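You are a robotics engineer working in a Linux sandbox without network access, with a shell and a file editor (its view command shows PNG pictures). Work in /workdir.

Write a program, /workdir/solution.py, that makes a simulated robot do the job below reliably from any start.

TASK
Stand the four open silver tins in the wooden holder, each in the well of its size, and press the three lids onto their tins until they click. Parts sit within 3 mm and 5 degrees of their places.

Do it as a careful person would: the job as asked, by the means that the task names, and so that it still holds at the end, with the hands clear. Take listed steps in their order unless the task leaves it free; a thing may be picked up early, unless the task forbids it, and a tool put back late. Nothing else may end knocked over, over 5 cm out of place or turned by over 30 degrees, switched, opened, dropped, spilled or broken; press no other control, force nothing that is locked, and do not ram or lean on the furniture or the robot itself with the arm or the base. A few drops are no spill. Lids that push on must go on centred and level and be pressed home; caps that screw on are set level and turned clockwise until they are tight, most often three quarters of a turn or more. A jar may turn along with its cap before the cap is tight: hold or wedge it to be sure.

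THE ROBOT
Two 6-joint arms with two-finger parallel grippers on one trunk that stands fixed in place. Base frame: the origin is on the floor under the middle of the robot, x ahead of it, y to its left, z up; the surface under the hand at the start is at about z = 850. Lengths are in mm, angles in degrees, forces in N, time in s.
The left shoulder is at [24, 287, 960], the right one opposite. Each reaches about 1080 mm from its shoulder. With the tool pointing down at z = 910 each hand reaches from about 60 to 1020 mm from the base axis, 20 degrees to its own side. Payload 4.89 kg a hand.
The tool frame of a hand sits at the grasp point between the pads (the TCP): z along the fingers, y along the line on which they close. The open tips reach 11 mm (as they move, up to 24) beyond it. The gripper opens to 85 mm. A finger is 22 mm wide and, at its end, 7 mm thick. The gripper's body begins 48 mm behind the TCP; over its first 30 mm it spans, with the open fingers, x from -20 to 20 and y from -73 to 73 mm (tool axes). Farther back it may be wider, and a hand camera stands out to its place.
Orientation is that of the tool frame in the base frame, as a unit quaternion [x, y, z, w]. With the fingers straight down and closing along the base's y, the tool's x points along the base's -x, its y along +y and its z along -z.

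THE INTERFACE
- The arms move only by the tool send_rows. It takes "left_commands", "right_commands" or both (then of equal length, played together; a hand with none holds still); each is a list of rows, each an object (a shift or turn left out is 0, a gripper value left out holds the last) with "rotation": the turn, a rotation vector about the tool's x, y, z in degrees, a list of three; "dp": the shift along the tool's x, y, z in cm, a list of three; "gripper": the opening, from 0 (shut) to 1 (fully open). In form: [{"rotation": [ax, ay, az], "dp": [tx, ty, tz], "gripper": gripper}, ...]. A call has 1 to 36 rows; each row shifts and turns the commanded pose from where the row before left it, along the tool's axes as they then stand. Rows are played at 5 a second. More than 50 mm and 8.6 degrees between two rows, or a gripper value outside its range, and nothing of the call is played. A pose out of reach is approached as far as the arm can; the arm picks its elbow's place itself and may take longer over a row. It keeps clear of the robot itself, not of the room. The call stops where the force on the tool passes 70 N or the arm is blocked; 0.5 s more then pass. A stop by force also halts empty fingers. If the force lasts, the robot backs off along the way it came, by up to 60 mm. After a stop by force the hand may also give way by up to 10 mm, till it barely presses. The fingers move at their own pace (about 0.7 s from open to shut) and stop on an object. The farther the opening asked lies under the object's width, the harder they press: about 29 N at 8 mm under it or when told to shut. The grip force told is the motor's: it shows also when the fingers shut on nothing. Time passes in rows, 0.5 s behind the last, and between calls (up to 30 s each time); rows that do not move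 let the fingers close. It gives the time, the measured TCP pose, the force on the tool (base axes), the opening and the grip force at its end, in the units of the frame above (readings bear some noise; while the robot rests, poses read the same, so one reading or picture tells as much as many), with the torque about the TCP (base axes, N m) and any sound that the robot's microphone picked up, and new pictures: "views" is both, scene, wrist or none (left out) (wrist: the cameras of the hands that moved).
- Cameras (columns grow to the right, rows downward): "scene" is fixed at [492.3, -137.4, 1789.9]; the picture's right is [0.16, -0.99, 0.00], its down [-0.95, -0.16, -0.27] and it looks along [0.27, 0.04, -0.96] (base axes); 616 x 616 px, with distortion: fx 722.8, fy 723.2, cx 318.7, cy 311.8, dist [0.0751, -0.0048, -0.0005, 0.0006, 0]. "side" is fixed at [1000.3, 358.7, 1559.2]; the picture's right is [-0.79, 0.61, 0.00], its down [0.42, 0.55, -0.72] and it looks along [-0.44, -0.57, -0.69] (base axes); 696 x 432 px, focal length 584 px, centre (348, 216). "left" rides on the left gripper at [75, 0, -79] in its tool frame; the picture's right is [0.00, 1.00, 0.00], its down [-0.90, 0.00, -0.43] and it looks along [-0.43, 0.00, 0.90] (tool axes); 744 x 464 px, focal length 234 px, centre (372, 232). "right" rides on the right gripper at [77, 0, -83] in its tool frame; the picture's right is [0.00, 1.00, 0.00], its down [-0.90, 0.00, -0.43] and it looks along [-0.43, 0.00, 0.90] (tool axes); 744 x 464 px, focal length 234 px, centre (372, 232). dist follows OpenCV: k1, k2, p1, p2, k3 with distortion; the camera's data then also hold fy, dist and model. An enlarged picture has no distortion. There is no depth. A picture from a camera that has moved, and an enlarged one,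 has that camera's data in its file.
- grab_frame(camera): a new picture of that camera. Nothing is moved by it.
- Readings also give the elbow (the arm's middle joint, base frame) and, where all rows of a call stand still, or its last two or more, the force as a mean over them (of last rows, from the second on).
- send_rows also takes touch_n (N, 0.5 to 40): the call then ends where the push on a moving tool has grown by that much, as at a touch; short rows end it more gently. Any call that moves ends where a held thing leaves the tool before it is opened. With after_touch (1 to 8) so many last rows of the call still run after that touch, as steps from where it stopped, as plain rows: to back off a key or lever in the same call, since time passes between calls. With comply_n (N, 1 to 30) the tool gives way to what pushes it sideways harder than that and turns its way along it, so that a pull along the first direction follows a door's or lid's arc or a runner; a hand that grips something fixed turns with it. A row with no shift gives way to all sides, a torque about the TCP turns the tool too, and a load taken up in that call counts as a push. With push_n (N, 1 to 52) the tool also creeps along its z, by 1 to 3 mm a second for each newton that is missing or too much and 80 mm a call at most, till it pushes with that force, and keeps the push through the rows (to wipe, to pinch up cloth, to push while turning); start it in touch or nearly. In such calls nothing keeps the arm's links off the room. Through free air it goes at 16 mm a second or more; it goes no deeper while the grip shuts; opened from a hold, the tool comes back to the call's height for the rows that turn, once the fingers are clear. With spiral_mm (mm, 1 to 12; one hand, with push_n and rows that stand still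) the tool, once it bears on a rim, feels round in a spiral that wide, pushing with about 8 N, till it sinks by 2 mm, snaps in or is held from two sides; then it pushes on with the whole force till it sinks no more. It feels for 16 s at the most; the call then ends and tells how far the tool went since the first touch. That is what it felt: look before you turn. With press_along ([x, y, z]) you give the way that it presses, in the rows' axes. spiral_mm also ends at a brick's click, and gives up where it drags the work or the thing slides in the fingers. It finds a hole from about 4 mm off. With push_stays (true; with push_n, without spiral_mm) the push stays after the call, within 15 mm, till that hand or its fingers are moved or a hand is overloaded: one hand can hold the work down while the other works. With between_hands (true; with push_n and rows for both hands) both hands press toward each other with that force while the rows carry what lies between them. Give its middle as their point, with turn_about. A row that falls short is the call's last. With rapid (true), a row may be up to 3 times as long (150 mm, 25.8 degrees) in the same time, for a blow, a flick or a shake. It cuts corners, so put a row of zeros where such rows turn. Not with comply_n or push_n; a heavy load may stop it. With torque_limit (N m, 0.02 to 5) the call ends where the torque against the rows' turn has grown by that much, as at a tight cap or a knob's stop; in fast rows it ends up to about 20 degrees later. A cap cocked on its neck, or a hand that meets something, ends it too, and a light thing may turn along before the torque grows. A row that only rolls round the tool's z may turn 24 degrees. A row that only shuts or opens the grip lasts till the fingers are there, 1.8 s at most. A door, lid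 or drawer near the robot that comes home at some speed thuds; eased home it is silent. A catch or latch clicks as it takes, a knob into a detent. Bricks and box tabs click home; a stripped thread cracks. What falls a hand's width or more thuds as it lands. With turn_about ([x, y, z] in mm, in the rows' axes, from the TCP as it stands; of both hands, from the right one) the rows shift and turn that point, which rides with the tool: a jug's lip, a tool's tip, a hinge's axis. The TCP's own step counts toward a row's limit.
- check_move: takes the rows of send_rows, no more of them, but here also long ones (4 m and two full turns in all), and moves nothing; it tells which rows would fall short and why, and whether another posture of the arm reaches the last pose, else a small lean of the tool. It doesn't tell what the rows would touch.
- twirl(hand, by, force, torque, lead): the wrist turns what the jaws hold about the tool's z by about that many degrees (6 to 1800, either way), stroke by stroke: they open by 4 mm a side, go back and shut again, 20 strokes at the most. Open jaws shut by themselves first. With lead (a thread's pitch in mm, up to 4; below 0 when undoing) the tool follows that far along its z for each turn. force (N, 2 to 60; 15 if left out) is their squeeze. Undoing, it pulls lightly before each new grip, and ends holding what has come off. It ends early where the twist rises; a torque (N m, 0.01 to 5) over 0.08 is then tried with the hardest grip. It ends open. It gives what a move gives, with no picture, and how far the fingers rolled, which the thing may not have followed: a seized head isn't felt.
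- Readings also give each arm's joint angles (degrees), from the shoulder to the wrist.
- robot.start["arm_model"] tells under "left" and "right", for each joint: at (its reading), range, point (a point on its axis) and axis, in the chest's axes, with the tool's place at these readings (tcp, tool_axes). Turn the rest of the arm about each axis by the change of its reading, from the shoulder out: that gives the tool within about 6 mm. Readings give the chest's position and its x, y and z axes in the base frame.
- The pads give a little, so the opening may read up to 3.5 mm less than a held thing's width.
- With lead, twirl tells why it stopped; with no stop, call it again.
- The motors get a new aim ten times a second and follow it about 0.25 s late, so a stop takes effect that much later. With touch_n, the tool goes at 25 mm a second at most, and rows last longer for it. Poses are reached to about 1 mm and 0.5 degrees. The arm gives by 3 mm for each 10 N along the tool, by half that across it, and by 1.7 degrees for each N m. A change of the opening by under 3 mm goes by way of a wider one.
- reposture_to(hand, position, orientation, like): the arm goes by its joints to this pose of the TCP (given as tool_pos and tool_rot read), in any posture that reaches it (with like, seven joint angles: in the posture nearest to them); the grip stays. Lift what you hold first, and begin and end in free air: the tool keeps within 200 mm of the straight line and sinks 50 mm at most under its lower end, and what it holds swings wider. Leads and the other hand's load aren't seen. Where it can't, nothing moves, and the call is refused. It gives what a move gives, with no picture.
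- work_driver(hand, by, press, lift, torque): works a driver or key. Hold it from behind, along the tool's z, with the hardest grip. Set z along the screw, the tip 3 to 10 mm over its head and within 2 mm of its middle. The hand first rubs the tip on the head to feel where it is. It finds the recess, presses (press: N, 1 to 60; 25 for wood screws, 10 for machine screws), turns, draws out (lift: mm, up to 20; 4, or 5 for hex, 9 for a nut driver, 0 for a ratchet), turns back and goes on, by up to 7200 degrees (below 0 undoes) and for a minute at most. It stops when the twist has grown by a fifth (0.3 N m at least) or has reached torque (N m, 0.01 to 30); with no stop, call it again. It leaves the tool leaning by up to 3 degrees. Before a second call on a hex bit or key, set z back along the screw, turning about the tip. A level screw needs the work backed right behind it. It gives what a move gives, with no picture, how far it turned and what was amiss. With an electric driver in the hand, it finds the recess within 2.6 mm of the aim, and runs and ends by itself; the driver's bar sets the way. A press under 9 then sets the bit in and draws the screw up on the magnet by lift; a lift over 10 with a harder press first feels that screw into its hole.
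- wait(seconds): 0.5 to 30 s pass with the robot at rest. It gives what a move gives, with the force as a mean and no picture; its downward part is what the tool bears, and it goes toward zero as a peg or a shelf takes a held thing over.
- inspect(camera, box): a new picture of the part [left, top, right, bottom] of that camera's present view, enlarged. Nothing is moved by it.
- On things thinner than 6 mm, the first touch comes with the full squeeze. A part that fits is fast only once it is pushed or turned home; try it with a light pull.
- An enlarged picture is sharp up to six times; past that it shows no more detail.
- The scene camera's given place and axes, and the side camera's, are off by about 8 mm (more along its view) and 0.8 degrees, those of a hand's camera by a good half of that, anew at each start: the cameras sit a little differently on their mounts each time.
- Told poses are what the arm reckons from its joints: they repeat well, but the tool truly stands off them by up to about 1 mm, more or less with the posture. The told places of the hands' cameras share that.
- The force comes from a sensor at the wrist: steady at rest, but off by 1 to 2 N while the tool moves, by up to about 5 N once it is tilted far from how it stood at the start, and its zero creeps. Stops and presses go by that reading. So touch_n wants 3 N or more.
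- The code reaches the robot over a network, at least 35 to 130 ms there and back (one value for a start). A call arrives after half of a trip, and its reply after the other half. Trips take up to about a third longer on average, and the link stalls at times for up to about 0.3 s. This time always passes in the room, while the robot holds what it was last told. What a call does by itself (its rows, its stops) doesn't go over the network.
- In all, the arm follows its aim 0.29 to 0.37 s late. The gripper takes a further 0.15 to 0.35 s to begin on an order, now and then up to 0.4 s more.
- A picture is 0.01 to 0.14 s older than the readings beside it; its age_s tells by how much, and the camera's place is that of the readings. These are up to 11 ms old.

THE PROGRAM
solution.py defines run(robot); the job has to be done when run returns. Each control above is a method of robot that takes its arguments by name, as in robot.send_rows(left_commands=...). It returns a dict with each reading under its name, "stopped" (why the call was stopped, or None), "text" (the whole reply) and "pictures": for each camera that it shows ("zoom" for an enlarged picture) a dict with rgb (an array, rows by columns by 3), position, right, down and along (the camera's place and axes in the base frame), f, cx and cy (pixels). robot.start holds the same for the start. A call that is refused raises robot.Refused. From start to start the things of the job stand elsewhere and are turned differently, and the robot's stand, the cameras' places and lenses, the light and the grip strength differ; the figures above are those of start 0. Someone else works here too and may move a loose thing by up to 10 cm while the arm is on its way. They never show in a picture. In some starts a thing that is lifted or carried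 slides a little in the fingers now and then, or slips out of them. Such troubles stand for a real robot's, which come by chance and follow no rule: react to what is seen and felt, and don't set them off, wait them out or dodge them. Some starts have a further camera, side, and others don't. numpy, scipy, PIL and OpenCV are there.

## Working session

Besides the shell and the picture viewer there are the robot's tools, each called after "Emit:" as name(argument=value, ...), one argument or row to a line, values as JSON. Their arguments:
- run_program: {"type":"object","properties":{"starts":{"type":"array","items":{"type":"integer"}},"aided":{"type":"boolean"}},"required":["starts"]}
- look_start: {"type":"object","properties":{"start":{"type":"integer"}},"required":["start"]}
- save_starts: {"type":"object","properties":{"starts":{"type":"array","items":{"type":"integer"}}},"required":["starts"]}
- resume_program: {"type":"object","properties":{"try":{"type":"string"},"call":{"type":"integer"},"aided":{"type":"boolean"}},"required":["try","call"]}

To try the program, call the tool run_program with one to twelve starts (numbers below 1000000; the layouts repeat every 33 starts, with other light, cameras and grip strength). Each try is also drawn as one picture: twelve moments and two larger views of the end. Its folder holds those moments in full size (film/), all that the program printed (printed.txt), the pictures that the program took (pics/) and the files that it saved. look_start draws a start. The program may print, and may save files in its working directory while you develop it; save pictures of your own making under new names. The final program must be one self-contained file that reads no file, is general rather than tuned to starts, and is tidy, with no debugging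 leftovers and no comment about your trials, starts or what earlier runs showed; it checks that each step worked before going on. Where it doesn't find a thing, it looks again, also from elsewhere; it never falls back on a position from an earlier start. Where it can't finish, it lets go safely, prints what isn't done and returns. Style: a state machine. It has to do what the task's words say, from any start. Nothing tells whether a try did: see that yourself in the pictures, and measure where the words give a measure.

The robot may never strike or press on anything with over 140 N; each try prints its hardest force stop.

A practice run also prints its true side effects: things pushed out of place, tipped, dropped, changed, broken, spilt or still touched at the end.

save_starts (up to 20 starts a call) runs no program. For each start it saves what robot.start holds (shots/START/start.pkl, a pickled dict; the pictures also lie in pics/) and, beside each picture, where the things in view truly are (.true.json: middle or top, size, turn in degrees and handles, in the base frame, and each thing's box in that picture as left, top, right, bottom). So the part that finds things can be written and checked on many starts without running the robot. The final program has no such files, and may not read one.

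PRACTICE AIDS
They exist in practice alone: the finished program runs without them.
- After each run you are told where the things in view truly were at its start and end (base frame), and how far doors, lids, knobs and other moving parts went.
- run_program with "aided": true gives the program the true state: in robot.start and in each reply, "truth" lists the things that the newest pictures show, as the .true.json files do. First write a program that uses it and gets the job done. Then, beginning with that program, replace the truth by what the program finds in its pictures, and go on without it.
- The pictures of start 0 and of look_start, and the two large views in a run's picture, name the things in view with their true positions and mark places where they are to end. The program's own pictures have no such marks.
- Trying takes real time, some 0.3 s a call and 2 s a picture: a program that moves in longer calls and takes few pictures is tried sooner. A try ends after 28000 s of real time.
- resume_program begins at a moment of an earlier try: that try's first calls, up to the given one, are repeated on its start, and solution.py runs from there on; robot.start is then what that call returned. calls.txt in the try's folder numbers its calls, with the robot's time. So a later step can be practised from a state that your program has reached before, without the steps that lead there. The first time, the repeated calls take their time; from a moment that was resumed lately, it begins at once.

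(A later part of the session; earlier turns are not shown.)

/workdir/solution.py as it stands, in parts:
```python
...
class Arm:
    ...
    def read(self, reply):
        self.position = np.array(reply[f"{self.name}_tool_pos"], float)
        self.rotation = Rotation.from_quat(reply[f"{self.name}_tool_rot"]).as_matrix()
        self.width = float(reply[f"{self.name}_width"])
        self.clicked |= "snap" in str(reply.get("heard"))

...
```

```bash
cd /workdir && cat src/b_things.py
```

```text
def resting_heights(kind, place, holder):
    """The heights at which the underside of a level part can rest at a place."""
    if not holder or np.abs((place - holder.centre) @ turn(UP, holder.yaw))[:2].max() > HOLDER_HALF:
        return [TABLE_Z, BOARD_Z]
    heights = [HOLDER_Z]
    for size, tin in TINS.items():
        miss = flat_distance(place, holder.well(size))
        if size == kind.size and miss < HOME_RANGE:
            return [holder.home(kind).foot[2]]
        if miss < tin.radius - kind.radius + 6:
            heights.append(WELL_FLOOR_Z)
        if miss < tin.radius and kind.is_lid:
            heights.append(WELL_FLOOR_Z + tin.height)
    return heights


def level_parts(views, disc, holder):
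    """What a level disc could be, each with its misfit: any tin or lid, either way up."""
    doubt = min(6.0, max(0.0, (0.88 - disc.coverage) / 0.07) ** 2)
    for kind, way_up in product(KINDS, (1, -1)):
        tops = np.add(resting_heights(kind, disc.centre, holder), kind.height)
        top = tops[np.abs(tops - disc.centre[2]).argmin()]
        face = np.mean([view.onto(disc.centre, top) for view in views], axis=0)
        part, mouth = Part(kind, face - UP * kind.height / 2, UP * way_up), openness(views, disc, kind)
        part.misfit = (doubt + ((disc.radius - part.face_radius) / 0.6) ** 2 + ((top - disc.centre[2]) / 3.0) ** 2
                       + np.clip(1 - mouth if part.opens_upward else 1 + mouth, 0, 3) ** 2 + 2.0 * (way_up < 0))
        yield part


def pinpoint(part, view):
    """A level part that is expected within a few mm, as a near view shows it; None if it isn't there."""
    face = part.centre + UP * part.kind.height / 2
    disc = fit_disc([view], face, part.face_radius, (5.0, 2.0, 1.0))
    if not disc or disc.share < 0.5 or abs(disc.radius - part.face_radius) > 1.0:
        return None
    is_other_way_up = openness([view], disc, part.kind) * (1 if part.opens_upward else -1) < -0.8
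    return replace(part, centre=part.centre + disc.centre - face, axis=-part.axis if is_other_way_up else part.axis)


def clash(points, others):
    """How deep points lie in the table and in or under other parts, on average."""
    return np.clip([TABLE_Z - points[..., 2], *(other.depth(points) for other in others)], 0, 3).sum(0).mean(-1)


def fit_leaning(views, kind, place, others):
    """Find the pose of a part that leans or lies on something, by the outline of its upper face."""
    def likeness(tops, axes, gap):
        rings, edges = circle(axes, 28), []
        inner, outer = (tops[:, None] + rings * (kind.face_radius + offset) for offset in (-gap, gap))
        for view in views:
            tint = view.sample(view.tint, inner)
            step = np.abs(view.sample(view.light, inner) - view.sample(view.light, outer))
            step += 2 * np.maximum(0.0, tint - view.sample(view.tint, outer))
            edges.append(np.nan_to_num(np.tanh(step / (0.12 + 0.1 * gap)) * np.clip((tint - 0.05) / 0.12, 0, 1)))
        down = axes[:, None] * np.resize([0.15, 0.5, 0.85, 0.5], (28, 1)) * kind.height
        return np.mean(edges, axis=(0, 2)) - clash(tops[:, None] + rings * 0.9 * kind.radius - down, others) ** 2

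    random = np.random.default_rng(1)
    tops = place + random.uniform([-24, -24, -14], [24, 24, 18], (30000, 3))
    axes = unit(UP + random.normal(0, [0.6, 0.6, 0], tops.shape))
    for gap in (3.0, 2.5, 2.0, 1.6, 1.3, 1.0, 0.8, 0.7, 0.7):
        best = np.argsort(-likeness(tops, axes, gap))[:int(40 * gap ** 2)].repeat(10)
        tops = tops[best] + random.normal(0, 0.45 * gap, (len(best), 3))
        axes = unit(axes[best] + random.normal(0, 0.5 * gap / kind.radius, tops.shape))
    scores = likeness(tops, axes, gap)
    face = Disc(tops[scores.argmax()], kind.face_radius, scores.max(), scores.max(), axes[scores.argmax()])
    way_up = 1 if (openness(views, face, kind) > 0) != kind.is_lid else -1
    return Part(kind, face.centre - face.axis * kind.height / 2, face.axis * way_up, 2 * (0.95 - face.coverage))


def surface(kind, centres, axes):
    """For each pose of a part, points on it with their normals, areas, and whether they lie in its opening."""
    ring = circle(UP, 20)
    points = [ring * kind.radius + UP * kind.height * z for z in (-0.375, -0.125, 0.125, 0.375)]
    normals, areas = [ring] * 4, [np.pi * kind.radius * kind.height / 40] * 4
    for end in (1, -1):
        points += [ring * kind.radius * math.sqrt(share) + UP * end * kind.height / 2 for share in (0.17, 0.5, 0.83)]
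        normals += [np.tile(UP * end, (20, 1))] * 3
        areas += [np.pi * kind.radius ** 2 / 60] * 3
    points, normals = np.vstack(points), np.vstack(normals)
    frames = np.stack([*square_to(axes), axes], 1)
    opening = normals[:, 2] == (-1 if kind.is_lid else 1)
    return centres[:, None] + points @ frames, normals @ frames, np.repeat(areas, 20), opening


def opening_shade(views, part):
    """Positive if the end that should be open looks dark, negative if it looks bright, 0 if it is out of sight."""
    outward = -part.axis if part.kind.is_lid else part.axis
    ring = circle(outward, 12) * part.kind.radius
    points = part.centre + outward * part.kind.height / 2 + np.vstack([0.3 * ring, 0.6 * ring])
    darkness = np.array([np.nanmedian(view.light) - np.median(view.sample(view.light, points)) for view in views])
    facing = np.array([max(0.0, unit(view.origin - part.centre) @ outward - 0.15) for view in views])
    return float(np.nansum(facing * (darkness - OPENING_SHADE + 0.3 * outward[2])))


def fit_tipped(views, kind, place, others):
    """Find the pose of a part that has tipped over, by its silver patch. Its walls are mirrors: they look silver
    where they reflect the ceiling and like wood where they reflect the table."""
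    grid = Grid(place[:2] - 90, place[:2] + 90, 1.0)
    shares = [silver_share(view, grid, place[2]) for view in views]
    maps = [np.clip(np.minimum(share, (2.6 - share) / 0.6), 0.0, 1.0) for share in shares]
    for (view, silver), other in product(zip(views, maps), others):
        silver[grid.mask(view.onto(other.outline(1.5), place[2]))] = np.nan

    def likeness(centres, axes):
        points, normals, areas, opening = surface(kind, centres, axes)
        total = -10 * np.maximum(0.0, TABLE_Z - 1 - points[..., 2].min(1)) ** 2
        for view, silver in zip(views, maps):
            sight = unit(points - view.origin)
            facing = np.maximum(0.0, -np.sum(sight * normals, -1))
            skyward = np.clip((sight[..., 2] + 2 * facing * normals[..., 2] + 0.3) / 0.5, 0, 1)
            expected = np.maximum(0.25 + 0.7 * skyward, 0.7 * opening)
            seen = silver[grid.cells(view.onto(points, place[2]))]
            total += np.nansum(areas * facing * expected * (2 * seen - expected), axis=1)
        return total

    random = np.random.default_rng(1)
    centres, axes = place + random.normal(0, 4, (1500, 3)), unit(random.normal(size=(1500, 3)))
    for spread in (1.0, 0.8, 0.6, 0.45, 0.3, 0.2, 0.15, 0.1):
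        best = np.argsort(-likeness(centres, axes))[:50].repeat(10)
        centres = centres[best] + random.normal(0, 2.5 * spread, (500, 3))
        axes = unit(axes[best] + random.normal(0, 0.2 * spread, (500, 3))) * random.choice([1, 1, 1, -1], (500, 1))
    scores = likeness(centres, axes)
    part, explicable, hidden = Part(kind, centres[scores.argmax()], axes[scores.argmax()]), 1.0, []
    for view, silver in zip(views, maps):
        around = np.linalg.norm(grid.points(place[2]) - view.onto(part.centre, place[2]), axis=-1) < kind.radius + 20
        explicable += np.nansum(silver[around & (silver > 0.5)] ** 2) * unit(view.origin - place)[2]
        hidden.append(np.isnan(silver[grid.mask(view.onto(part.outline(), place[2]))]).mean())
    part.misfit = max(0.0, 1 - scores.max() / explicable) + np.mean(hidden) + 0.5 * clash(part.outline(-3.0), others)
    return max(part, replace(part, axis=-part.axis), key=lambda way: opening_shade(views, way))


def holder_outline(view, holder):
    """Points on the holder's silhouette, with their outward directions. A side in sight ends at the table."""
    along = np.linspace(-0.85, 0.85, 18)[:, None] * HOLDER_HALF
    points, outward = [], []
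    for side in range(4):
        normal, tangent = heading(holder.yaw + 90 * side), heading(holder.yaw + 90 * side + 90)
        middle = holder.centre + normal * HOLDER_HALF
        if (view.origin - middle) @ normal > 0:
            middle[2] = TABLE_Z
        points.append(middle + along * tangent)
        outward.append(np.tile(normal, (len(along), 1)))
    return np.vstack(points), np.vstack(outward)


def well_contrast(views, holder):
    """How well the wells' rims show where this pose of the holder has them."""
    outward, contrast = circle(UP, 48), []
    for size, tin in TINS.items():
        radii = tin.radius + WELL_PLAY + np.linspace(-2.5, 2.5, 6)
        points = holder.well(size) + outward[:, None] * radii[None, :, None]
        contrast += [np.ptp(view.sample(view.light, points), axis=1) for view in views]
    return float(np.nanmean(contrast))


def orange_squares(views):
    """The squares of the holder's size that are more orange than the table, by one measure or another."""
    tints = np.array([view.sample(view.tint, WORK_AREA.points(HOLDER_Z)) for view in views])
    for limit in (-0.13, -0.08, -0.19, -0.03, -0.25):
        mask = cv2.morphologyEx((tints < limit).all(0).astype(np.uint8), cv2.MORPH_CLOSE, disc_kernel(3))
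        mask = cv2.morphologyEx(mask, cv2.MORPH_OPEN, disc_kernel(5))
        for contour in cv2.findContours(mask, cv2.RETR_EXTERNAL, cv2.CHAIN_APPROX_NONE)[0]:
            (column, row), sides, angle = cv2.minAreaRect(contour)
            if np.abs(np.array(sides) * WORK_AREA.step - 2 * HOLDER_HALF).max() < 14:
                yield Holder(np.array([*(WORK_AREA.low + np.array([row, column]) * WORK_AREA.step), HOLDER_Z]), -angle)


def find_holder(views):
    return next(filter(None, (fit_holder(views, square, (8.0, 3.0)) for square in orange_squares(views))), None)


def fit_holder(views, holder, spans):
    """Refine the holder's pose on its silhouette against the table, and turn it by quarters till the wells
    match; None if they don't. What the views leave open stays as given."""
    for span in spans:
        found, outward, in_sight = [], [], 0
        for view in views:
            points, normals = holder_outline(view, holder)
            edge, seen, good = view.edges(-view.tint, points, normals, span, 0.012)
            found.append(edge[good])
            outward.append(normals[good])
            in_sight += seen.sum()
        found, outward = np.vstack(found), np.vstack(outward)

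        def misses(change):
            normals = outward @ turn(UP, change[2]).T
            return np.append(np.sum((found - holder.centre - [*change[:2], 0.0]) * normals, axis=1) - HOLDER_HALF,
                             0.3 * change)

        fit = least_squares(misses, np.zeros(3), loss="cauchy", f_scale=0.2 + 0.1 * span)
        holder = Holder(holder.centre + [*fit.x[:2], 0.0], holder.yaw + fit.x[2])
    if np.sum(np.abs(fit.fun[:-3]) < 1.5) < max(16, 0.5 * in_sight):
        return None
    turns = [replace(holder, yaw=wrap(holder.yaw + 90 * k)) for k in range(4)]
    contrasts = np.array([well_contrast(views, turned) for turned in turns])
    return turns[contrasts.argmax()] if contrasts.max() > max(0.2, 1.3 * np.sort(contrasts)[-2]) else None


def find_bowls(views):
    """The middles of the glass bowls, found by the thin dark line of their rims."""
    points = WORK_AREA.points(BOWL_Z)
    size = int(BOWL_RADIUS / WORK_AREA.step) + 2
    offsets = np.hypot(*np.mgrid[-size:size + 1, -size:size + 1]) * WORK_AREA.step
    ring = (np.abs(offsets - BOWL_RADIUS) < WORK_AREA.step / 2).astype(np.float32)
    lines, seen = [], []
    for view in views:
        light = view.sample(view.light, points)
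        dark = cv2.morphologyEx(np.nan_to_num(light).astype(np.float32), cv2.MORPH_BLACKHAT, disc_kernel(5))
        lines.append(cv2.dilate(((dark > 0.25) & np.isfinite(light)).astype(np.float32), disc_kernel(3)))
        seen.append(np.isfinite(light).astype(np.float32))
    hits, in_sight = (cv2.filter2D(np.mean(maps, axis=0), -1, ring / ring.sum()) for maps in (lines, seen))
    share, bowls = hits / np.maximum(in_sight, 0.4), []
    while share.max() > 0.75:
        bowls.append(points[np.unravel_index(share.argmax(), share.shape)])
        share[np.linalg.norm(points - bowls[-1], axis=-1) < 1.5 * BOWL_RADIUS] = 0
    return bowls


def ground_heights(views, bodies):
    """A height map of what lies about besides these bodies: bare table, flat things such as the board,
    and the red magnet. It is NaN where no view shows it."""
    def wherever_seen(tests, samples):
        return ((tests | np.isnan(samples)).all(0) & ~np.isnan(samples).all(0)).astype(np.uint8)

    knobs = np.array([view.sample(view.tint, WORK_AREA.points(MAGNET_Z - 8)) for view in views])
    red = cv2.morphologyEx(wherever_seen(knobs < -0.6, knobs), cv2.MORPH_OPEN, disc_kernel(5))
    red = cv2.dilate(red, disc_kernel(7))
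    views = deepcopy(views)
    for body, view in product(bodies, views):
        view.hide(body.outline(4.0))
    tints = np.array([view.sample(view.tint, WORK_AREA.points(BOARD_Z)) for view in views])
    lights = np.array([view.sample(view.light, WORK_AREA.points(BOARD_Z)) for view in views])
    covered = cv2.medianBlur(wherever_seen((np.abs(tints) > 0.1) | (lights < np.nanmedian(lights) - 0.9), tints), 3)
    return np.select([red > 0, np.isnan(tints + knobs).all(0), covered > 0], [MAGNET_Z, np.nan, BOARD_Z], TABLE_Z)


def study_part(views, kinds, place, others):
    """Which part lies at a place, and how; None if it is of none of these kinds. In doubt it is of the first."""
    parts = [fit(views, kind, place, others) for fit in (fit_leaning, fit_tipped) for kind in kinds]
    part = min(parts, key=lambda part: part.misfit - 0.06 * (part.kind == kinds[0]))
    return part if part.misfit < ASKEW_MISFIT else None
```

```bash
cd /workdir && cat src/c_arm.py src/d_plan.py; cat build.sh
```

```text
# ---------------------------------------------------------------------------------------------
# The arms
# ---------------------------------------------------------------------------------------------

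FULL_OPENING = 85.0
PAD_HALF = 11.0
ARM_SPAN, WRIST_OFFSET, WRIST_LINK, HAND_LENGTH = 806.0, 127.0, 100.0, 242.0
CAMERA_AT = np.array([76.7, 0.0, -83.0])
CAMERA_AXES = np.array([[0.0, 1.0, 0.0], [-0.9031, 0.0, -0.4295], [-0.4295, 0.0, 0.9031]]).T

# Edges of one fully open finger in the tool frame: two ends, and the direction off the finger.
FINGER_EDGES = np.array([[[9.3, 44.0, 10.1], [9.3, 48.5, 10.1], [0, 0, 1]],
                         [[-11.6, 43.2, 5.0], [-11.6, 43.2, -22.0], [0, -1, 0]],
                         [[6.0, 43.2, 11.75], [-6.0, 43.2, 11.75], [0, -1, 0]],
                         [[11.0, 49.56, 6.5], [11.0, 49.56, 2.0], [0, 1, 0]]])


class Setback(Exception):
    """A step didn't go as planned."""


@dataclass(frozen=True)
class Pose:
    """A hand's pose. At yaw 0 the camera is on the robot's side; a positive lean points the fingers away from it."""
    position: np.ndarray
    yaw: float = 0.0
    lean: float = 0.0

    @cached_property
    def rotation(self):
        return turn(UP, self.yaw) @ turn([0, 1, 0], -self.lean) @ np.diag([-1.0, 1.0, -1.0])

    def place(self, points):
        return self.position + points @ self.rotation.T

    def shifted(self, shift):
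        return replace(self, position=self.position + shift)

    def raised(self, height):
        return self.shifted(UP * height)

    def toward(self, other, share):
        return Pose(self.position + (other.position - self.position) * share,
                    self.yaw + (other.yaw - self.yaw) * share, self.lean + (other.lean - self.lean) * share)

    def bringing(self, point, target):
        """The pose, turned like this one, that has a point of the tool frame at the target."""
        return replace(self, position=target - self.rotation @ point)


def tip_depth(opening):
    """How far the fingertips reach beyond the TCP."""
    return float(np.interp(opening, [0, 15, 28, 36, 45, 57, 70, 85], [24.1, 24.6, 24.1, 23.2, 22, 19.8, 16.4, 11]))


def finger_blocks(opening, tip):
    """Pads, their backings and the linkages, as blocks of points in the tool frame."""
    for side in (1, -1):
        inner = side * opening / 2
        yield lattice(np.linspace(-PAD_HALF, PAD_HALF, 5), inner + side * np.array([0, 3.5, 7]), [tip, tip - 35])
        yield lattice([-9, 0, 9], inner + side * np.array([7, 14]), [tip - 8, tip - 20, tip - 35])
        yield lattice([-20, 0, 20], inner + side * np.array([5, 18, 31]), [tip - 35, -48])


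def hand_points(opening, tip):
    """Points on the outside of the whole hand, in the tool frame."""
    body = lattice([-20, 0, 20], np.linspace(-60, 60, 9), [-48, -65])
    wrist = lattice([-42, 0, 42], np.linspace(-45, 45, 7), [-80, -110, -140])
    camera = CAMERA_AT + lattice([-24, -8, 8, 24], [-24, 0, 24], [4, -26]) @ CAMERA_AXES.T
    return np.vstack([*finger_blocks(opening, tip), body, wrist, camera])


def fingertip_pixels(grey):
    """The ends of the two dark fingers that reach up into the picture from its sides."""
    dark = cv2.morphologyEx((grey < 0.62 * np.median(grey[:150])).astype(np.uint8), cv2.MORPH_OPEN, np.ones((9, 9)))
    labels, (height, width), tips = cv2.connectedComponents(dark)[1], grey.shape, []
    for columns in (np.arange(width // 3), width - 1 - np.arange(width // 3)):
        at_border = np.bincount(labels[height // 3:height * 3 // 4, columns[:width // 8]].ravel(), minlength=2)
        finger = labels[:, columns] == 1 + at_border[1:].argmax()
        wide = np.flatnonzero(finger.sum(1) > 20)
        if not len(wide):
            raise Setback("the fingers don't show in the picture")
        tips.append([columns[finger[wide[0]:wide[0] + 3].any(0)].mean(), wide[0]])
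    return np.array(tips)


def calibrate_camera(picture):
    """The camera's true place and axes in the tool frame, from a picture of the open fingers."""
    view = View(picture, CAMERA_AT, CAMERA_AXES)
    grey = np.exp(view.light) - 8.0
    edges = np.concatenate([FINGER_EDGES * [1, -1, 1], FINGER_EDGES])
    tips = fingertip_pixels(grey)

    def mount(change):
        view.origin = CAMERA_AT + change[:3]
        view.axes = CAMERA_AXES @ Rotation.from_rotvec(np.radians(change[3:])).as_matrix()

    def tip_misses(shift):
        mount(np.append(shift, np.zeros(3)))
        return (view.pixels(edges[[0, 4], :2].mean(1)) - tips).ravel()

    def edge_misses(change, traces):
        mount(change)
        misses = [change[3:] / 0.45]
        for (first, last), trace in zip(view.pixels(edges[:, :2]), traces):
            misses.append((trace - first) @ unit((last - first)[::-1] * [1, -1]) / 0.6)
        return np.concatenate(misses)

    change = np.append(least_squares(tip_misses, np.zeros(3)).x, np.zeros(3))
    for span in (2.5, 1.2):
        mount(change)
        traces = []
        for first, last, outward in edges:
            found, _, good = view.edges(-grey, np.linspace(first, last, 16), np.tile(outward, (16, 1)), span, 10.0)
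            traces.append(view.pixels(found[good]))
        fit = least_squares(edge_misses, change, args=(traces,), loss="soft_l1")
        change = fit.x
    if len(fit.fun) < 70 or np.median(np.abs(fit.fun)) > 1.5 or np.linalg.norm(change[:3]) > 35:
        raise Setback("the fingers' edges don't fit")
    mount(change)
    return view.origin, view.axes, float(np.median(view.tint[:150]))


class Arm:
    """One arm with its hand and camera. Moves are reckoned from the measured pose."""

    def __init__(self, robot, name):
        self.robot, self.name = robot, name
        self.side = 1 if name == "left" else -1
        self.base = np.add(robot.start["chest position"], robot.start["arm_model"][name]["point"][0])
        self.lens = robot.start["pictures"][name]
        self.camera_at, self.camera_axes, self.table_tint = CAMERA_AT, CAMERA_AXES, None
        self.held = None            # the part in the fingers, in the tool frame
        self.clicked = False
        self.read(robot.start)

    def read(self, reply):
        self.position = np.array(reply[f"{self.name}_tool_pos"], float)
        self.rotation = Rotation.from_quat(reply[f"{self.name}_tool_rot"]).as_matrix()
        self.width = float(reply[f"{self.name}_width"])
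        self.clicked |= "snap" in str(reply.get("heard"))

    @property
    def pose(self):
        yaw, fingers = wrap(bearing(self.rotation[:, 1]) - 90), self.rotation[:, 2]
        return Pose(self.position, yaw, math.degrees(math.atan2(fingers @ heading(yaw), -fingers[2])))

    @property
    def load(self):
        return self.held.moved(self.rotation, self.position)

    def above(self, pose):
        return self.position[2] - pose.position[2]

    def azimuth(self, point):
        """The direction in which the arm stretches when its wrist is over a point."""
        span = max(flat_distance(point, self.base), WRIST_OFFSET)
        return bearing(point - self.base) + self.side * math.degrees(math.asin(WRIST_OFFSET / span))

    def stretch(self, pose):
        """How far a pose puts the wrist's first joint from the shoulder."""
        wrist = pose.place(-UP * HAND_LENGTH)
        azimuth = self.azimuth(wrist)
        joint = wrist - WRIST_LINK * unit(np.cross(pose.rotation[:, 2], heading(azimuth + 90))) - self.base
        return math.hypot(joint @ heading(azimuth), joint[2])

    def reaches(self, pose):
        twist = pose.yaw - self.azimuth(pose.place(-UP * HAND_LENGTH))
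        return 250 < self.stretch(pose) < ARM_SPAN and abs(twist) < 150

    def send(self, rows, **settings):
        """Play rows; returns whether they were stopped early."""
        reply = self.robot.send_rows(**{f"{self.name}_commands": rows}, **settings)
        self.read(reply)
        if self.held and self.width < 2 * self.held.kind.radius - 5:
            self.held = None
            raise Setback("it slipped out of the fingers")
        return bool(reply["stopped"])

    def rows_to(self, target, step):
        start, position, rotation, rows = self.pose, self.position, self.rotation, []
        swing = math.hypot(target.yaw - start.yaw, target.lean - start.lean)
        count = min(34, math.ceil(max(np.linalg.norm(target.position - position) / step, swing / 7.5, 1)))
        for k in range(count):
            pose = start.toward(target, (k + 1) / count)
            rows.append({"dp": (rotation.T @ (pose.position - position) / 10).tolist(),
                         "rotation": np.degrees(Rotation.from_matrix(rotation.T @ pose.rotation).as_rotvec()).tolist()})
            position, rotation = pose.position, pose.rotation
        return rows

    def move(self, target, step=45.0, opening=None):
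        rows = self.rows_to(target, step) + [{"dp": [0, 0, 0]}] * 2
        if opening is not None:
            rows[0]["gripper"] = min(1.0, opening / FULL_OPENING)
        self.send(rows)
        askew = math.degrees(Rotation.from_matrix(self.rotation.T @ target.rotation).magnitude())
        if np.linalg.norm(self.position - target.position) > 12 or askew > 6:
            raise Setback(f"the {self.name} arm didn't get where it was sent")

    def lift(self, height, step=15.0):
        """Go straight up, as far as the arm can."""
        self.send(self.rows_to(self.pose.raised(height), step) + [{"dp": [0, 0, 0]}] * 2)

    def feel(self, target, step, force=4.0):
        """Move slowly, and stop at a touch; returns whether there was one."""
        return self.send(self.rows_to(target, step) + [{"dp": [0, 0, 0]}], touch_n=force)

    def work_in(self):
        """Feel round for the opening below, and push the held part down into it."""
        self.send([{"dp": [0, 0, 0]}] * 3, push_n=8, spiral_mm=4, press_along=(self.rotation.T @ -UP).tolist())

    def grip(self, opening):
        self.held = None
        self.send([{"gripper": min(1.0, opening / FULL_OPENING)}] * 2)

    def take(self, part, grasp):
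        """From above the grasp, feel down to it and shut the fingers on the part."""
        self.move(grasp.raised(2 * part.half_height + 8), step=15)
        self.feel(grasp, step=3)
        if self.above(grasp) > 2.0:
            raise Setback("the fingers met something on the way down")
        self.grip(0)
        if abs(self.width + 0.8 - 2 * part.kind.radius) > 2.0:
            raise Setback(f"the fingers hold something {self.width:.0f} mm wide")
        self.held = part.moved(self.rotation.T, -self.rotation.T @ self.position)
        self.held.centre[1] = 0.0

    def picture(self, point, half_width):
        """An enlarged picture around a point of the tool frame; the half width is in pixels."""
        size = np.array(self.lens["rgb"].shape[1::-1])
        local = (point - self.camera_at) @ self.camera_axes
        half = np.clip(half_width, size[0] / 12, size[0] / 2) * size / size[0]
        middle = np.clip(size / 2 + self.lens["f"] * local[:2] / local[2], half, size - half)
        box = np.round([*(middle - half), *(middle + half)]).astype(int).tolist()
        return self.robot.inspect(camera=self.name, box=box)["pictures"]["zoom"]

    def calibrate(self):
        self.camera_at, self.camera_axes, self.table_tint = calibrate_camera(self.picture(-8 * UP, 150))

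    def look(self, target, extent):
        """A view that shows this far to each side of the target, with the fingers blanked."""
        point = self.rotation.T @ (target - self.position)
        picture = self.picture(point, self.lens["f"] * extent / np.linalg.norm(point - self.camera_at))
        view = View(picture, self.position + self.rotation @ self.camera_at, self.rotation @ self.camera_axes,
                    self.table_tint)
        for block in finger_blocks(self.width, tip_depth(self.width) + 0.5):
            view.hide(self.position + (block * [1.1, 1.0, 1.0]) @ self.rotation.T)
        return view

    def rim_patterns(self, shifts, tilts):
        """Picture the held part. For each tilt and shift that it may have undergone in the fingers,
        give the pattern of edges across where its rim would then be."""
        held, patterns = self.held, []
        view = self.look(self.load.top, held.kind.radius + 25)
        layer = 4 * view.tint if held.kind.is_lid else view.light
        radii = held.kind.radius + np.linspace(-4.5, 0.5, 15)
        band = held.top - held.centre + circle(held.axis, 60)[:, None] * radii[None, :, None]
        for tilt in tilts:
            points = held.centre + np.array(shifts)[:, None, None] + band @ turn([0, 1, 0], tilt).T
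            slopes = np.diff(view.sample(layer, self.position + points @ self.rotation.T), axis=-1)
            patterns.append(np.tanh(np.nan_to_num(slopes) / 0.15).reshape(len(shifts), -1))
        return unit(np.array(patterns) + 1e-9)


# ---------------------------------------------------------------------------------------------
# What is known of the table, and planning on it
# ---------------------------------------------------------------------------------------------

UNKNOWN_MISFIT = 12.0       # a sighting that fits worse than this isn't taken for a part
TRAVEL_Z = BOWL_Z + 8.0     # nothing travels lower than this
HOVER = 45.0
FREE_TABLE = np.array([560.0, 0.0, TABLE_Z])
YAWS = np.arange(-110.0, 111.0, 10.0)


@dataclass
class Sighting:
    """Something silver, and the parts that it could be. It has none if it isn't a level disc."""
    place: np.ndarray
    options: list = field(default_factory=list)
    views: list = field(default_factory=list)
    fits: dict = field(default_factory=dict)

    def fitted(self, fit, kind, others):
        """The part of a kind that explains it best, by one of the ways to fit a part that isn't level."""
        if (fit, kind) not in self.fits:
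            self.fits[fit, kind] = fit(self.views, kind, self.place, others)
        return self.fits[fit, kind]

    def as_kind(self, kind):
        return min((part for part in self.options if part.kind == kind), key=lambda part: part.misfit, default=None)


class Obstacles:
    """A height map, widened by several margins."""
    WEIGHTS = {2: 30.0, 4: 6.0, 8: 2.0, 14: 0.5}

    def __init__(self, heights):
        self.heights = heights.astype(np.float32)
        self.widened = {margin: cv2.dilate(self.heights, disc_kernel(int(2 * margin / WORK_AREA.step) + 1))
                        for margin in self.WEIGHTS}

    def crowding(self, points):
        """A cost for coming near to things; infinite for running deep into one."""
        cells = WORK_AREA.cells(points)
        if (self.heights[cells] - points[:, 2]).max() > 11:
            return math.inf
        return sum(weight * math.sqrt(np.clip(self.widened[margin][cells] + 1 - points[:, 2], 0, 4).sum() / 8)
                   for margin, weight in self.WEIGHTS.items())

    def shortfall(self, points):
        """How much higher the points have to be to travel safely."""
        return float((np.maximum(self.widened[14][WORK_AREA.cells(points)] + 10, TRAVEL_Z) - points[:, 2]).max())

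    def free_spot(self):
        room = cv2.distanceTransform((self.heights <= TABLE_Z).astype(np.uint8), cv2.DIST_L2, 5) * WORK_AREA.step
        points = WORK_AREA.points(TABLE_Z)
        worth = np.minimum(room, 100) - 0.3 * np.linalg.norm(points - FREE_TABLE, axis=-1)
        worth[points[..., 0] < FREE_TABLE[0] - 50] = -np.inf
        return points[np.unravel_index(worth.argmax(), worth.shape)]


class Scene:
    def __init__(self):
        self.holder, self.bowls, self.sightings = None, [], []
        self.ground = np.full(WORK_AREA.shape, np.nan)
        self.done = set()           # the kinds that are in place

    @property
    def placed(self):
        return [self.holder.home(kind) for kind in self.done]

    def update(self, views):
        """Replace what was known of the area that a pair of views shows."""
        def in_sight(place):
            return all(view.sees(place + circle(UP, 8) * 32).all() for view in views)

        self.holder = find_holder(views) or self.holder
        discs, others = silver_things(*views)
        fresh = [Sighting(disc.centre, list(level_parts(views, disc, self.holder)), views) for disc in discs]
        fresh += [Sighting(place, [], views) for place in others]
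        kept = [old for old in self.sightings if not in_sight(old.place)]
        self.sightings = kept + [new for new in fresh if all(flat_distance(new.place, old.place) > 15 for old in kept)]
        bowls = find_bowls(views)
        self.bowls = bowls + [old for old in self.bowls if all(flat_distance(old, new) > 110 for new in bowls)]
        heights = ground_heights(views, [self.body(sighting) for sighting in self.sightings])
        self.ground = np.where(np.isnan(heights), self.ground, heights)

    @staticmethod
    def body(sighting):
        guess = Part(TINS["small"], sighting.place)
        return min(sighting.options, key=lambda part: part.misfit, default=guess)

    def note(self, part):
        self.forget(part)
        self.sightings.append(Sighting(part.centre, [replace(part, misfit=0.0)]))

    def forget(self, part):
        self.sightings = [old for old in self.sightings if not part.covers(old.place)]

    def parts(self):
        """The likeliest way to share out the sightings among the tins and lids."""
        table = [[sighting.as_kind(kind) for sighting in self.sightings] for kind in KINDS]
        costs = np.array([[min(part.misfit if part else math.inf, UNKNOWN_MISFIT) for part in row] for row in table])
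        return {KINDS[k]: table[k][s] for k, s in zip(*linear_sum_assignment(costs)) if costs[k, s] < UNKNOWN_MISFIT}

    def others(self, kind):
        """The parts that are known besides one."""
        return self.placed + [part for part in self.parts().values() if part.kind not in {kind, *self.done}]

    def leads(self, kind, last_seen):
        """The places where a part may be: where it was recognised; then where it may lie tipped or,
        near the place where it was last seen, lean or lie on another part."""
        parts, others, fits = self.parts(), self.others(kind), []
        if kind in parts:
            yield parts[kind].centre
        for sighting in self.sightings:
            taken_for = {part.kind for part in parts.values() if flat_distance(sighting.place, part.centre) < 12}
            if sighting.views and not taken_for:
                fits.append(sighting.fitted(fit_tipped, kind, others))
            if sighting.views and taken_for <= self.done and flat_distance(sighting.place, last_seen) < 170:
                fits.append(sighting.fitted(fit_leaning, kind, others))
        for part in sorted(fits, key=lambda part: part.misfit):
            if part.misfit < 1.2 * ASKEW_MISFIT:
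                yield part.centre

    def obstacles(self, without=None):
        """Everything that is known to stand about, but for one part. What hasn't been seen is tall."""
        gap, nearest = distance_transform_edt(np.isnan(self.ground), return_indices=True)
        heights = np.where(gap * WORK_AREA.step < 45, self.ground[tuple(nearest)], BOWL_Z)
        bodies = [bowl + circle(UP, 24) * (BOWL_RADIUS + 3) for bowl in self.bowls]
        bodies += [self.holder.corners(), *(part.outline() for part in self.placed)] if self.holder else []
        known = self.placed + ([without] if without else [])
        bodies += [self.body(sighting).outline() for sighting in self.sightings
                   if not any(part.covers(sighting.place) for part in known)]
        for body in bodies:
            heights = np.where(WORK_AREA.mask(body), np.maximum(heights, body[:, 2].max()), heights)
        return Obstacles(np.nan_to_num(heights, nan=BOWL_Z))


class Route(Enum):
    TO_GOAL = auto()
    TO_TABLE = auto()       # turned on the way, or brought where it is easier to take
    TO_OTHER_HAND = auto()  # turned over in the air


@dataclass
class Plan:
    """How to take a part, where to bring it, and how to let go of it."""
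    arm: Arm
    grasp: Pose
    release: Pose
    opening: float
    route: Route
    cost: float


def choose_hold(kind, tilt, stands):
    """Where the part's middle is to lie in the tool frame, and how long the pads' contact with it is then.

    The tilt is that of its axis against the fingers. Each stand is a lean of the hand with the height of the
    part's middle above the ground there, which the pads' corners have to clear."""
    middles = lattice(np.arange(-8, 8.5), [0], np.arange(-10, 12, 0.5))
    for lean, height in stands:
        up = Pose(UP, 0, lean).rotation.T @ UP
        middles = middles[height - middles @ up - PAD_HALF * abs(up[0]) >= 2.0]
    if not len(middles):
        return None, 0.0
    axis = np.array([math.sin(math.radians(tilt)), 0, -math.cos(math.radians(tilt))])
    line = middles[:, None] + np.linspace(-0.5, 0.5, 31)[:, None] * kind.height * axis
    contact = np.clip(np.minimum(PAD_HALF - np.abs(line[..., 0]), -line[..., 2]) / 4, 0, 1).mean(1) * kind.height
    best = (np.minimum(contact, 14) - 0.1 * np.abs(middles[:, 0]) + 0.05 * middles[:, 2]).argmax()
    return middles[best] + UP * tip_depth(2 * kind.radius), float(contact[best])


def best_pose(arm, hold, centre, yaws, lean, hand, obstacles):
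    """The yaw with the most room at which the arm can have its hold at this centre, with its cost."""
    choices = [(math.inf, None)]
    for yaw in yaws:
        pose = Pose(centre, yaw, lean).bringing(hold, centre)
        if arm.reaches(pose) and arm.reaches(pose.raised(HOVER)):
            choices.append((obstacles.crowding(pose.place(hand)) + 0.015 * abs(yaw - arm.azimuth(centre)), pose))
    return min(choices, key=lambda choice: choice[0])


def ways_to_move(part, is_on_free_table):
    """The ways to move a part: the route, its tilt in the hand's plane before and after, the hand's leans
    and yaws when taking it, and a cost."""
    if part.is_level:
        tilt, slight = (0.0 if part.axis[2] > 0 else 180.0), np.arange(0, 25, 2)
        route, leans = (Route.TO_OTHER_HAND, [-50]) if tilt else (Route.TO_GOAL, slight)
        yield route, tilt, tilt, leans, YAWS, 0.0
        if not is_on_free_table:
            yield Route.TO_TABLE, tilt, tilt, slight, YAWS, 35.0
        return
    for yaw in wrap(bearing(part.axis) + np.arange(0, 360, 15)):
        tilt = math.degrees(math.atan2(-part.axis @ heading(yaw), part.axis[2]))
        askew = abs(part.axis @ heading(yaw + 90))
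        for end, cost in (max(0.0, abs(tilt) - 90), 0.0), (90.0, 40.0), (180.0, 30.0):
            swing = tilt - math.copysign(end, tilt)
            leans = np.arange(max(-50, swing - 50), min(42, swing + 42) + 1, 6)
            if abs(yaw) <= 125 and askew < 0.24 and not 15 < end < 90:
                yield Route.TO_TABLE, tilt, tilt - swing, leans, [yaw], cost + 60 * askew


def plan_move(arms, part, goal, obstacles):
    """The best plan that brings a part to its goal or, failing that, into a better state for that."""
    kind, spot, plans = part.kind, obstacles.free_spot(), []
    opening = 2 * kind.radius + (10 if part.is_level else 16)
    hand = hand_points(opening, tip_depth(2 * kind.radius))
    in_well = abs(part.centre[2] - part.half_height - WELL_FLOOR_Z) < 1
    above_ground = part.centre[2] - HOLDER_Z if in_well else part.half_height
    for route, tilt, end_tilt, leans, yaws, cost in ways_to_move(part, flat_distance(part.centre, spot) < 70):
        resting, swing = Part(kind, spot, turn([0, 1, 0], end_tilt) @ UP).half_height, tilt - end_tilt
        end, above_end = (goal, goal[2] - HOLDER_Z) if route is Route.TO_GOAL else (spot + UP * resting, resting)
        for lean in leans:
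            hold, contact = choose_hold(kind, tilt - lean, [(lean, above_ground), (lean - swing, above_end)])
            leaning = (lean ** 2 + (lean - swing) ** 2) / (60 if part.is_level and lean > 0 else 600)
            for arm in arms if contact > 2.0 else []:
                grasp_cost, grasp = best_pose(arm, hold, part.centre, yaws, lean, hand, obstacles)
                release_cost, release = best_pose(arm, hold, end, YAWS, lean - swing, hand, obstacles)
                total = cost + grasp_cost + release_cost + leaning + max(0, 5 - contact)
                if total < math.inf:
                    plans.append(Plan(arm, grasp, release, opening, route, total))
    return min(plans, key=lambda plan: plan.cost, default=None)


def poses_along(corners):
    return [a.toward(b, share) for a, b in zip(corners, corners[1:]) for share in np.linspace(0.01, 0.99, 40)]


def way_to(arm, target):
    """The corners of a way to a pose, bent toward the shoulder as far as the arm's reach requires."""
    start, middle = arm.pose, arm.pose.toward(target, 0.5)
    inward = -heading(arm.azimuth(middle.position))
    ways = [[start, target]] + [[start, middle.shifted(inward * bend), target] for bend in (100, 200, 300)]
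    enough = max(ARM_SPAN, arm.stretch(start), arm.stretch(target)) + 2
    return min(ways, key=lambda way: max(enough, *map(arm.stretch, poses_along(way))))


def vantage(arm, target, point, swing=0.0):
    """The most upright pose that has a point of the tool frame at the target; None if the arm reaches none."""
    yaw = float(np.clip(arm.azimuth(target), -35, 35)) + swing
    poses = (Pose(target, yaw, lean).bringing(np.array(point), target) for lean in range(0, 40, 2))
    return next(filter(arm.reaches, poses), None)
#!/bin/bash
cd /workdir
cat src/[a-z]_*.py > solution.py
[ "$1" = dev ] && cat src/dev.py >> solution.py
[ -n "$2" ] && cat "$2" >> solution.py
python3 -c "import ast;ast.parse(open('solution.py').read())" && wc -l solution.py
```

```bash
cd /workdir && ./build.sh && awk 'length>120' solution.py | wc -l; python3 -m pyflakes solution.py 2>&1 | head; python3 - <<'E'
import ast,re,collections
s=open('/workdir/solution.py').read()
t=ast.parse(s)
names=collections.Counter(re.findall(r'[A-Za-z_][A-Za-z_0-9]*',s))
defs=set()
for n in ast.walk(t):
    if isinstance(n,(ast.FunctionDef,ast.ClassDef)): defs.add(n.name)
    elif isinstance(n,ast.Name) and isinstance(n.ctx,ast.Store): defs.add(n.id)
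    elif isinstance(n,ast.Attribute) and isinstance(n.ctx,ast.Store): defs.add(n.attr)
    elif isinstance(n,ast.alias): defs.add((n.asname or n.name).split('.')[0])
    elif isinstance(n,ast.arg): defs.add(n.arg)
print([d for d in sorted(defs) if names[d]<2])
E
grep -n -i -E "open\(|pickle|truth|debug|trial|start [0-9]|TODO|sleep" solution.py
```

```text
1542 solution.py
0
python3.13: No module named pyflakes
['__str__', 'cap', 'choose', 'finish', 'locate', 'pick', 'recover', 'search', 'seat', 'set_down', 'study', 'survey', 'turn_over', 'verify']
```

Emit:
run_program(
  starts=[133,134,135,136,137,138,139,140,141,142,143,144],
)

```text
start 133: the program ran to its end; ended at 384 s after 228 calls; force stops 0; side effects: none; picture: runs/026_start133/film.png
truly, at the start (base frame, mm): tiny silver tin middle [786.0, -108.0, 873.0], turned -91.0 degrees; small silver tin middle [927.0, -87.0, 873.0], turned -107.0 degrees; silver disc tin middle [837.0, -128.0, 871.0], turned -90.0 degrees; large silver tin middle [894.0, -248.0, 874.0], turned 97.0 degrees; tiny silver lid middle [740.0, -5.0, 855.0], turned -90.0 degrees; small silver lid middle [727.0, 43.0, 855.0], turned 5.0 degrees; large silver lid middle [754.0, 117.0, 855.0], turned -85.0 degrees; pick-up magnet middle [740.0, 220.0, 872.0], turned -90.0 degrees; kitchen scale tare button middle [764.0, 295.0, 869.0], slid to -0.0 (shut 0.0, open 2.0); kitchen scale middle [850.0, 350.0, 859.0], turned -90.0 degrees; glass bowl middle [799.0, -334.0, 890.0], turned -90.0 degrees; wooden disc holder middle [875.0, 95.0, 861.0], turned -90.0 degrees; small binder clip jaw middle [798.0, -339.0, 874.0], turned to -0.0 degrees (shut 0.0, open 38.0); small binder clip lever middle [802.0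, -344.0, 879.0], turned to -0.0 degrees (shut 0.0, open 160.0); small binder clip middle [798.0, -339.0, 872.0], turned -109.0 degrees; small binder clip lever middle [802.0, -344.0, 876.0], turned to -0.0 degrees (shut 0.0, open 160.0)
truly, at the end (base frame, mm): tiny silver tin middle [840.0, 131.0, 874.0], turned -70.0 degrees; small silver tin middle [840.0, 58.0, 874.0], turned -107.0 degrees; silver disc tin middle [911.0, 131.0, 873.0], turned -6.0 degrees; large silver tin middle [911.0, 60.0, 876.0], turned 147.0 degrees; tiny silver lid middle [840.0, 131.0, 881.0], turned -80.0 degrees; small silver lid middle [840.0, 58.0, 881.0], turned 36.0 degrees; large silver lid middle [911.0, 60.0, 884.0], turned -85.0 degrees; cell tester spring contact middle [736.0, 555.0, 869.0], slid to -0.0 (shut 0.0, open 1.0); cell tester middle [769.0, 525.0, 862.0], turned -90.0 degrees; kitchen scale tare button middle [764.0, 295.0, 869.0], slid to -0.0 (shut 0.0, open 2.0); cell tester test button middle [790.0, 494.0, 876.0], slid to -0.0 (shut 0.0, open 5.0); glass bowl middle [799.0, -334.0, 890.0], turned -90.0 degrees; pick-up magnet middle [740.0, 220.0, 872.0], turned -90.0 degrees
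truly, parts that move: kitchen scale tare button slides from 0 (shut) to 2 (open) mm: -0 at the start, -0 to -0 on the way, -0 at the end; small binder clip jaw turns from 0 (shut) to 38 (open) degrees: -0 at the start, -0 to -0 on the way, -0 at the end; small binder clip lever turns from 0 (shut) to 160 (open) degrees: -0 at the start, -0 to -0 on the way, -0 at the end; small binder clip lever turns from 0 (shut) to 160 (open) degrees: -0 at the start, -0 to -0 on the way, -0 at the end; cell tester test button slides from 0 (shut) to 5 (open) mm: -0 at the start, -0 to -0 on the way, -0 at the end; cell tester spring contact slides from 0 (shut) to 1 (open) mm: -0 at the start, -0 to -0 on the way, -0 at the end; small binder clip jaw turns from 0 (shut) to 38 (open) degrees: -0 at the start, -0 to -0 on the way, -0 at the end; small binder clip jaw turns from 0 (shut) to 38 (open) degrees: -0 at the start, -0 to -0 on the way, -0 at the end
seat (medium tin): it slipped out of the fingers
All four tins stand in their wells, and the lids are on.

start 134: the program ran to its end; ended at 443 s after 268 calls; force stops 0; side effects: none; picture: runs/026_start134/film.png
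truly, at the start (base frame, mm): tiny silver tin middle [661.0, -203.0, 873.0], turned 136.0 degrees; small silver tin middle [818.0, -132.0, 873.0], turned -140.0 degrees; silver disc tin middle [735.0, -117.0, 871.0], turned -14.0 degrees; large silver tin middle [787.0, -201.0, 874.0], turned 0.0 degrees; tiny silver lid middle [641.0, 23.0, 855.0], turned -165.0 degrees; small silver lid middle [651.0, 80.0, 855.0], turned -85.0 degrees; large silver lid middle [655.0, 148.0, 855.0], turned -98.0 degrees; glass bowl middle [680.0, -327.0, 890.0], turned -89.0 degrees; small binder clip jaw middle [679.0, -332.0, 874.0], turned to -0.0 degrees (shut 0.0, open 38.0); small binder clip lever middle [684.0, -337.0, 879.0], turned to -0.0 degrees (shut 0.0, open 160.0); small binder clip middle [679.0, -332.0, 872.0], turned -108.0 degrees; small binder clip lever middle [684.0, -337.0, 876.0], turned to -0.0 degrees (shut 0.0, open 160.0); small binder clip jaw middle [700.0, -341.0, 879.0], turned to -0.0 degrees (shut 0.0, open 38.0); small binder clip middle [700.0, -341.0, 877.0], turned 78.0 degrees; pick-up magnet middle [640.0, 220.0, 872.0], turned -90.0 degrees; kitchen scale tare button middle [664.0, 295.0, 869.0], slid to -0.0 (shut 0.0, open 2.0)
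truly, at the end (base frame, mm): tiny silver tin middle [740.0, 131.0, 874.0], turned 86.0 degrees; small silver tin middle [740.0, 60.0, 874.0], turned -120.0 degrees; silver disc tin middle [811.0, 132.0, 873.0], turned 5.0 degrees; large silver tin middle [812.0, 58.0, 876.0], turned 29.0 degrees; tiny silver lid middle [740.0, 131.0, 881.0], turned 68.0 degrees; small silver lid middle [740.0, 60.0, 881.0], turned -95.0 degrees; large silver lid middle [812.0, 58.0, 884.0], turned -88.0 degrees; glass bowl middle [680.0, -327.0, 890.0], turned -89.0 degrees; small binder clip lever middle [684.0, -337.0, 879.0], turned to -0.0 degrees (shut 0.0, open 160.0); small binder clip jaw middle [679.0, -332.0, 874.0], turned to -0.0 degrees (shut 0.0, open 38.0); small binder clip lever middle [684.0, -337.0, 876.0], turned to -0.0 degrees (shut 0.0, open 160.0); small binder clip middle [679.0, -332.0, 872.0], turned -108.0 degrees; cell tester test button middle [690.0, 494.0, 876.0], slid to -0.0 (shut 0.0, open 5.0); cell tester middle [669.0, 525.0, 862.0], turned -90.0 degrees; kitchen scale tare button middle [664.0, 295.0, 869.0], slid to -0.0 (shut 0.0, open 2.0); small binder clip jaw middle [700.0, -341.0, 879.0], turned to -0.0 degrees (shut 0.0, open 38.0)
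truly, parts that move: small binder clip jaw turns from 0 (shut) to 38 (open) degrees: -0 at the start, -0 to -0 on the way, -0 at the end; small binder clip lever turns from 0 (shut) to 160 (open) degrees: -0 at the start, -0 to -0 on the way, -0 at the end; small binder clip lever turns from 0 (shut) to 160 (open) degrees: -0 at the start, -0 to -0 on the way, -0 at the end; small binder clip jaw turns from 0 (shut) to 38 (open) degrees: -0 at the start, -0 to -0 on the way, -0 at the end; kitchen scale tare button slides from 0 (shut) to 2 (open) mm: -0 at the start, -0 to -0 on the way, -0 at the end; small binder clip jaw turns from 0 (shut) to 38 (open) degrees: -0 at the start, -0 to -0 on the way, -0 at the end; cell tester test button slides from 0 (shut) to 5 (open) mm: -0 at the start, -0 to -0 on the way, -0 at the end; bend of the ribbon cable turns from -80 (shut) to 80 (open) degrees: 0 at the start, 0 to 0 on the way, 0 at the end
seat (tiny tin): it slipped out of the fingers
cap (tiny lid): it slipped out of the fingers
pick (tiny lid): the fingers hold something 0 mm wide
All four tins stand in their wells, and the lids are on.

start 135: the program ran to its end; ended at 360 s after 209 calls; force stops 0; side effects: none; picture: runs/026_start135/film.png
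truly, at the start (base frame, mm): tiny silver tin middle [666.0, -46.0, 873.0], turned -152.0 degrees; small silver tin middle [801.0, -57.0, 873.0], turned -94.0 degrees; silver disc tin middle [731.0, -35.0, 871.0], turned -109.0 degrees; large silver tin middle [771.0, -165.0, 874.0], turned 119.0 degrees; tiny silver lid middle [640.0, 45.0, 855.0], turned -90.0 degrees; small silver lid middle [627.0, 101.0, 855.0], turned -46.0 degrees; large silver lid middle [632.0, 204.0, 855.0], turned -97.0 degrees; glass bowl middle [666.0, -267.0, 890.0], turned -94.0 degrees; small binder clip lever middle [669.0, -277.0, 879.0], turned to -0.0 degrees (shut 0.0, open 160.0); small binder clip jaw middle [665.0, -272.0, 874.0], turned to -0.0 degrees (shut 0.0, open 38.0); small binder clip lever middle [669.0, -277.0, 876.0], turned to -0.0 degrees (shut 0.0, open 160.0); small binder clip middle [665.0, -272.0, 872.0], turned -113.0 degrees; small binder clip jaw middle [685.0, -282.0, 879.0], turned to -0.0 degrees (shut 0.0, open 38.0); small binder clip middle [685.0, -282.0, 877.0], turned 73.0 degrees; pick-up magnet middle [640.0, 270.0, 872.0], turned -90.0 degrees; kitchen scale tare button middle [664.0, 345.0, 869.0], slid to -0.0 (shut 0.0, open 2.0)
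truly, at the end (base frame, mm): tiny silver tin middle [740.0, 181.0, 874.0], turned -133.0 degrees; small silver tin middle [740.0, 108.0, 874.0], turned -85.0 degrees; silver disc tin middle [810.0, 182.0, 873.0], turned -88.0 degrees; large silver tin middle [812.0, 108.0, 876.0], turned 159.0 degrees; tiny silver lid middle [740.0, 181.0, 881.0], turned -10.0 degrees; small silver lid middle [740.0, 108.0, 881.0], turned -37.0 degrees; large silver lid middle [812.0, 108.0, 884.0], turned -127.0 degrees; kitchen scale tare button middle [664.0, 345.0, 869.0], slid to -0.0 (shut 0.0, open 2.0); pick-up magnet middle [640.0, 270.0, 872.0], turned -90.0 degrees; glass bowl middle [666.0, -267.0, 890.0], turned -94.0 degrees; small binder clip lever middle [669.0, -277.0, 879.0], turned to -0.0 degrees (shut 0.0, open 160.0); cell tester test button middle [690.0, 544.0, 876.0], slid to -0.0 (shut 0.0, open 5.0); small binder clip lever middle [669.0, -277.0, 876.0], turned to -0.0 degrees (shut 0.0, open 160.0); small binder clip jaw middle [665.0, -272.0, 874.0], turned to -0.0 degrees (shut 0.0, open 38.0); small binder clip middle [665.0, -272.0, 872.0], turned -113.0 degrees; cell tester middle [669.0, 575.0, 862.0], turned -90.0 degrees
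truly, parts that move: small binder clip lever turns from 0 (shut) to 160 (open) degrees: -0 at the start, -0 to -0 on the way, -0 at the end; small binder clip jaw turns from 0 (shut) to 38 (open) degrees: -0 at the start, -0 to -0 on the way, -0 at the end; small binder clip lever turns from 0 (shut) to 160 (open) degrees: -0 at the start, -0 to -0 on the way, -0 at the end; small binder clip jaw turns from 0 (shut) to 38 (open) degrees: -0 at the start, -0 to -0 on the way, -0 at the end; kitchen scale tare button slides from 0 (shut) to 2 (open) mm: -0 at the start, -0 to -0 on the way, -0 at the end; small binder clip jaw turns from 0 (shut) to 38 (open) degrees: -0 at the start, -0 to -0 on the way, -0 at the end; cell tester test button slides from 0 (shut) to 5 (open) mm: -0 at the start, -0 to -0 on the way, -0 at the end; bend of the ribbon cable turns from -80 (shut) to 80 (open) degrees: 0 at the start, 0 to 0 on the way, 0 at the end
All four tins stand in their wells, and the lids are on.

start 136: the program ran to its end; ended at 397 s after 228 calls; force stops 0; side effects: none; picture: runs/026_start136/film.png
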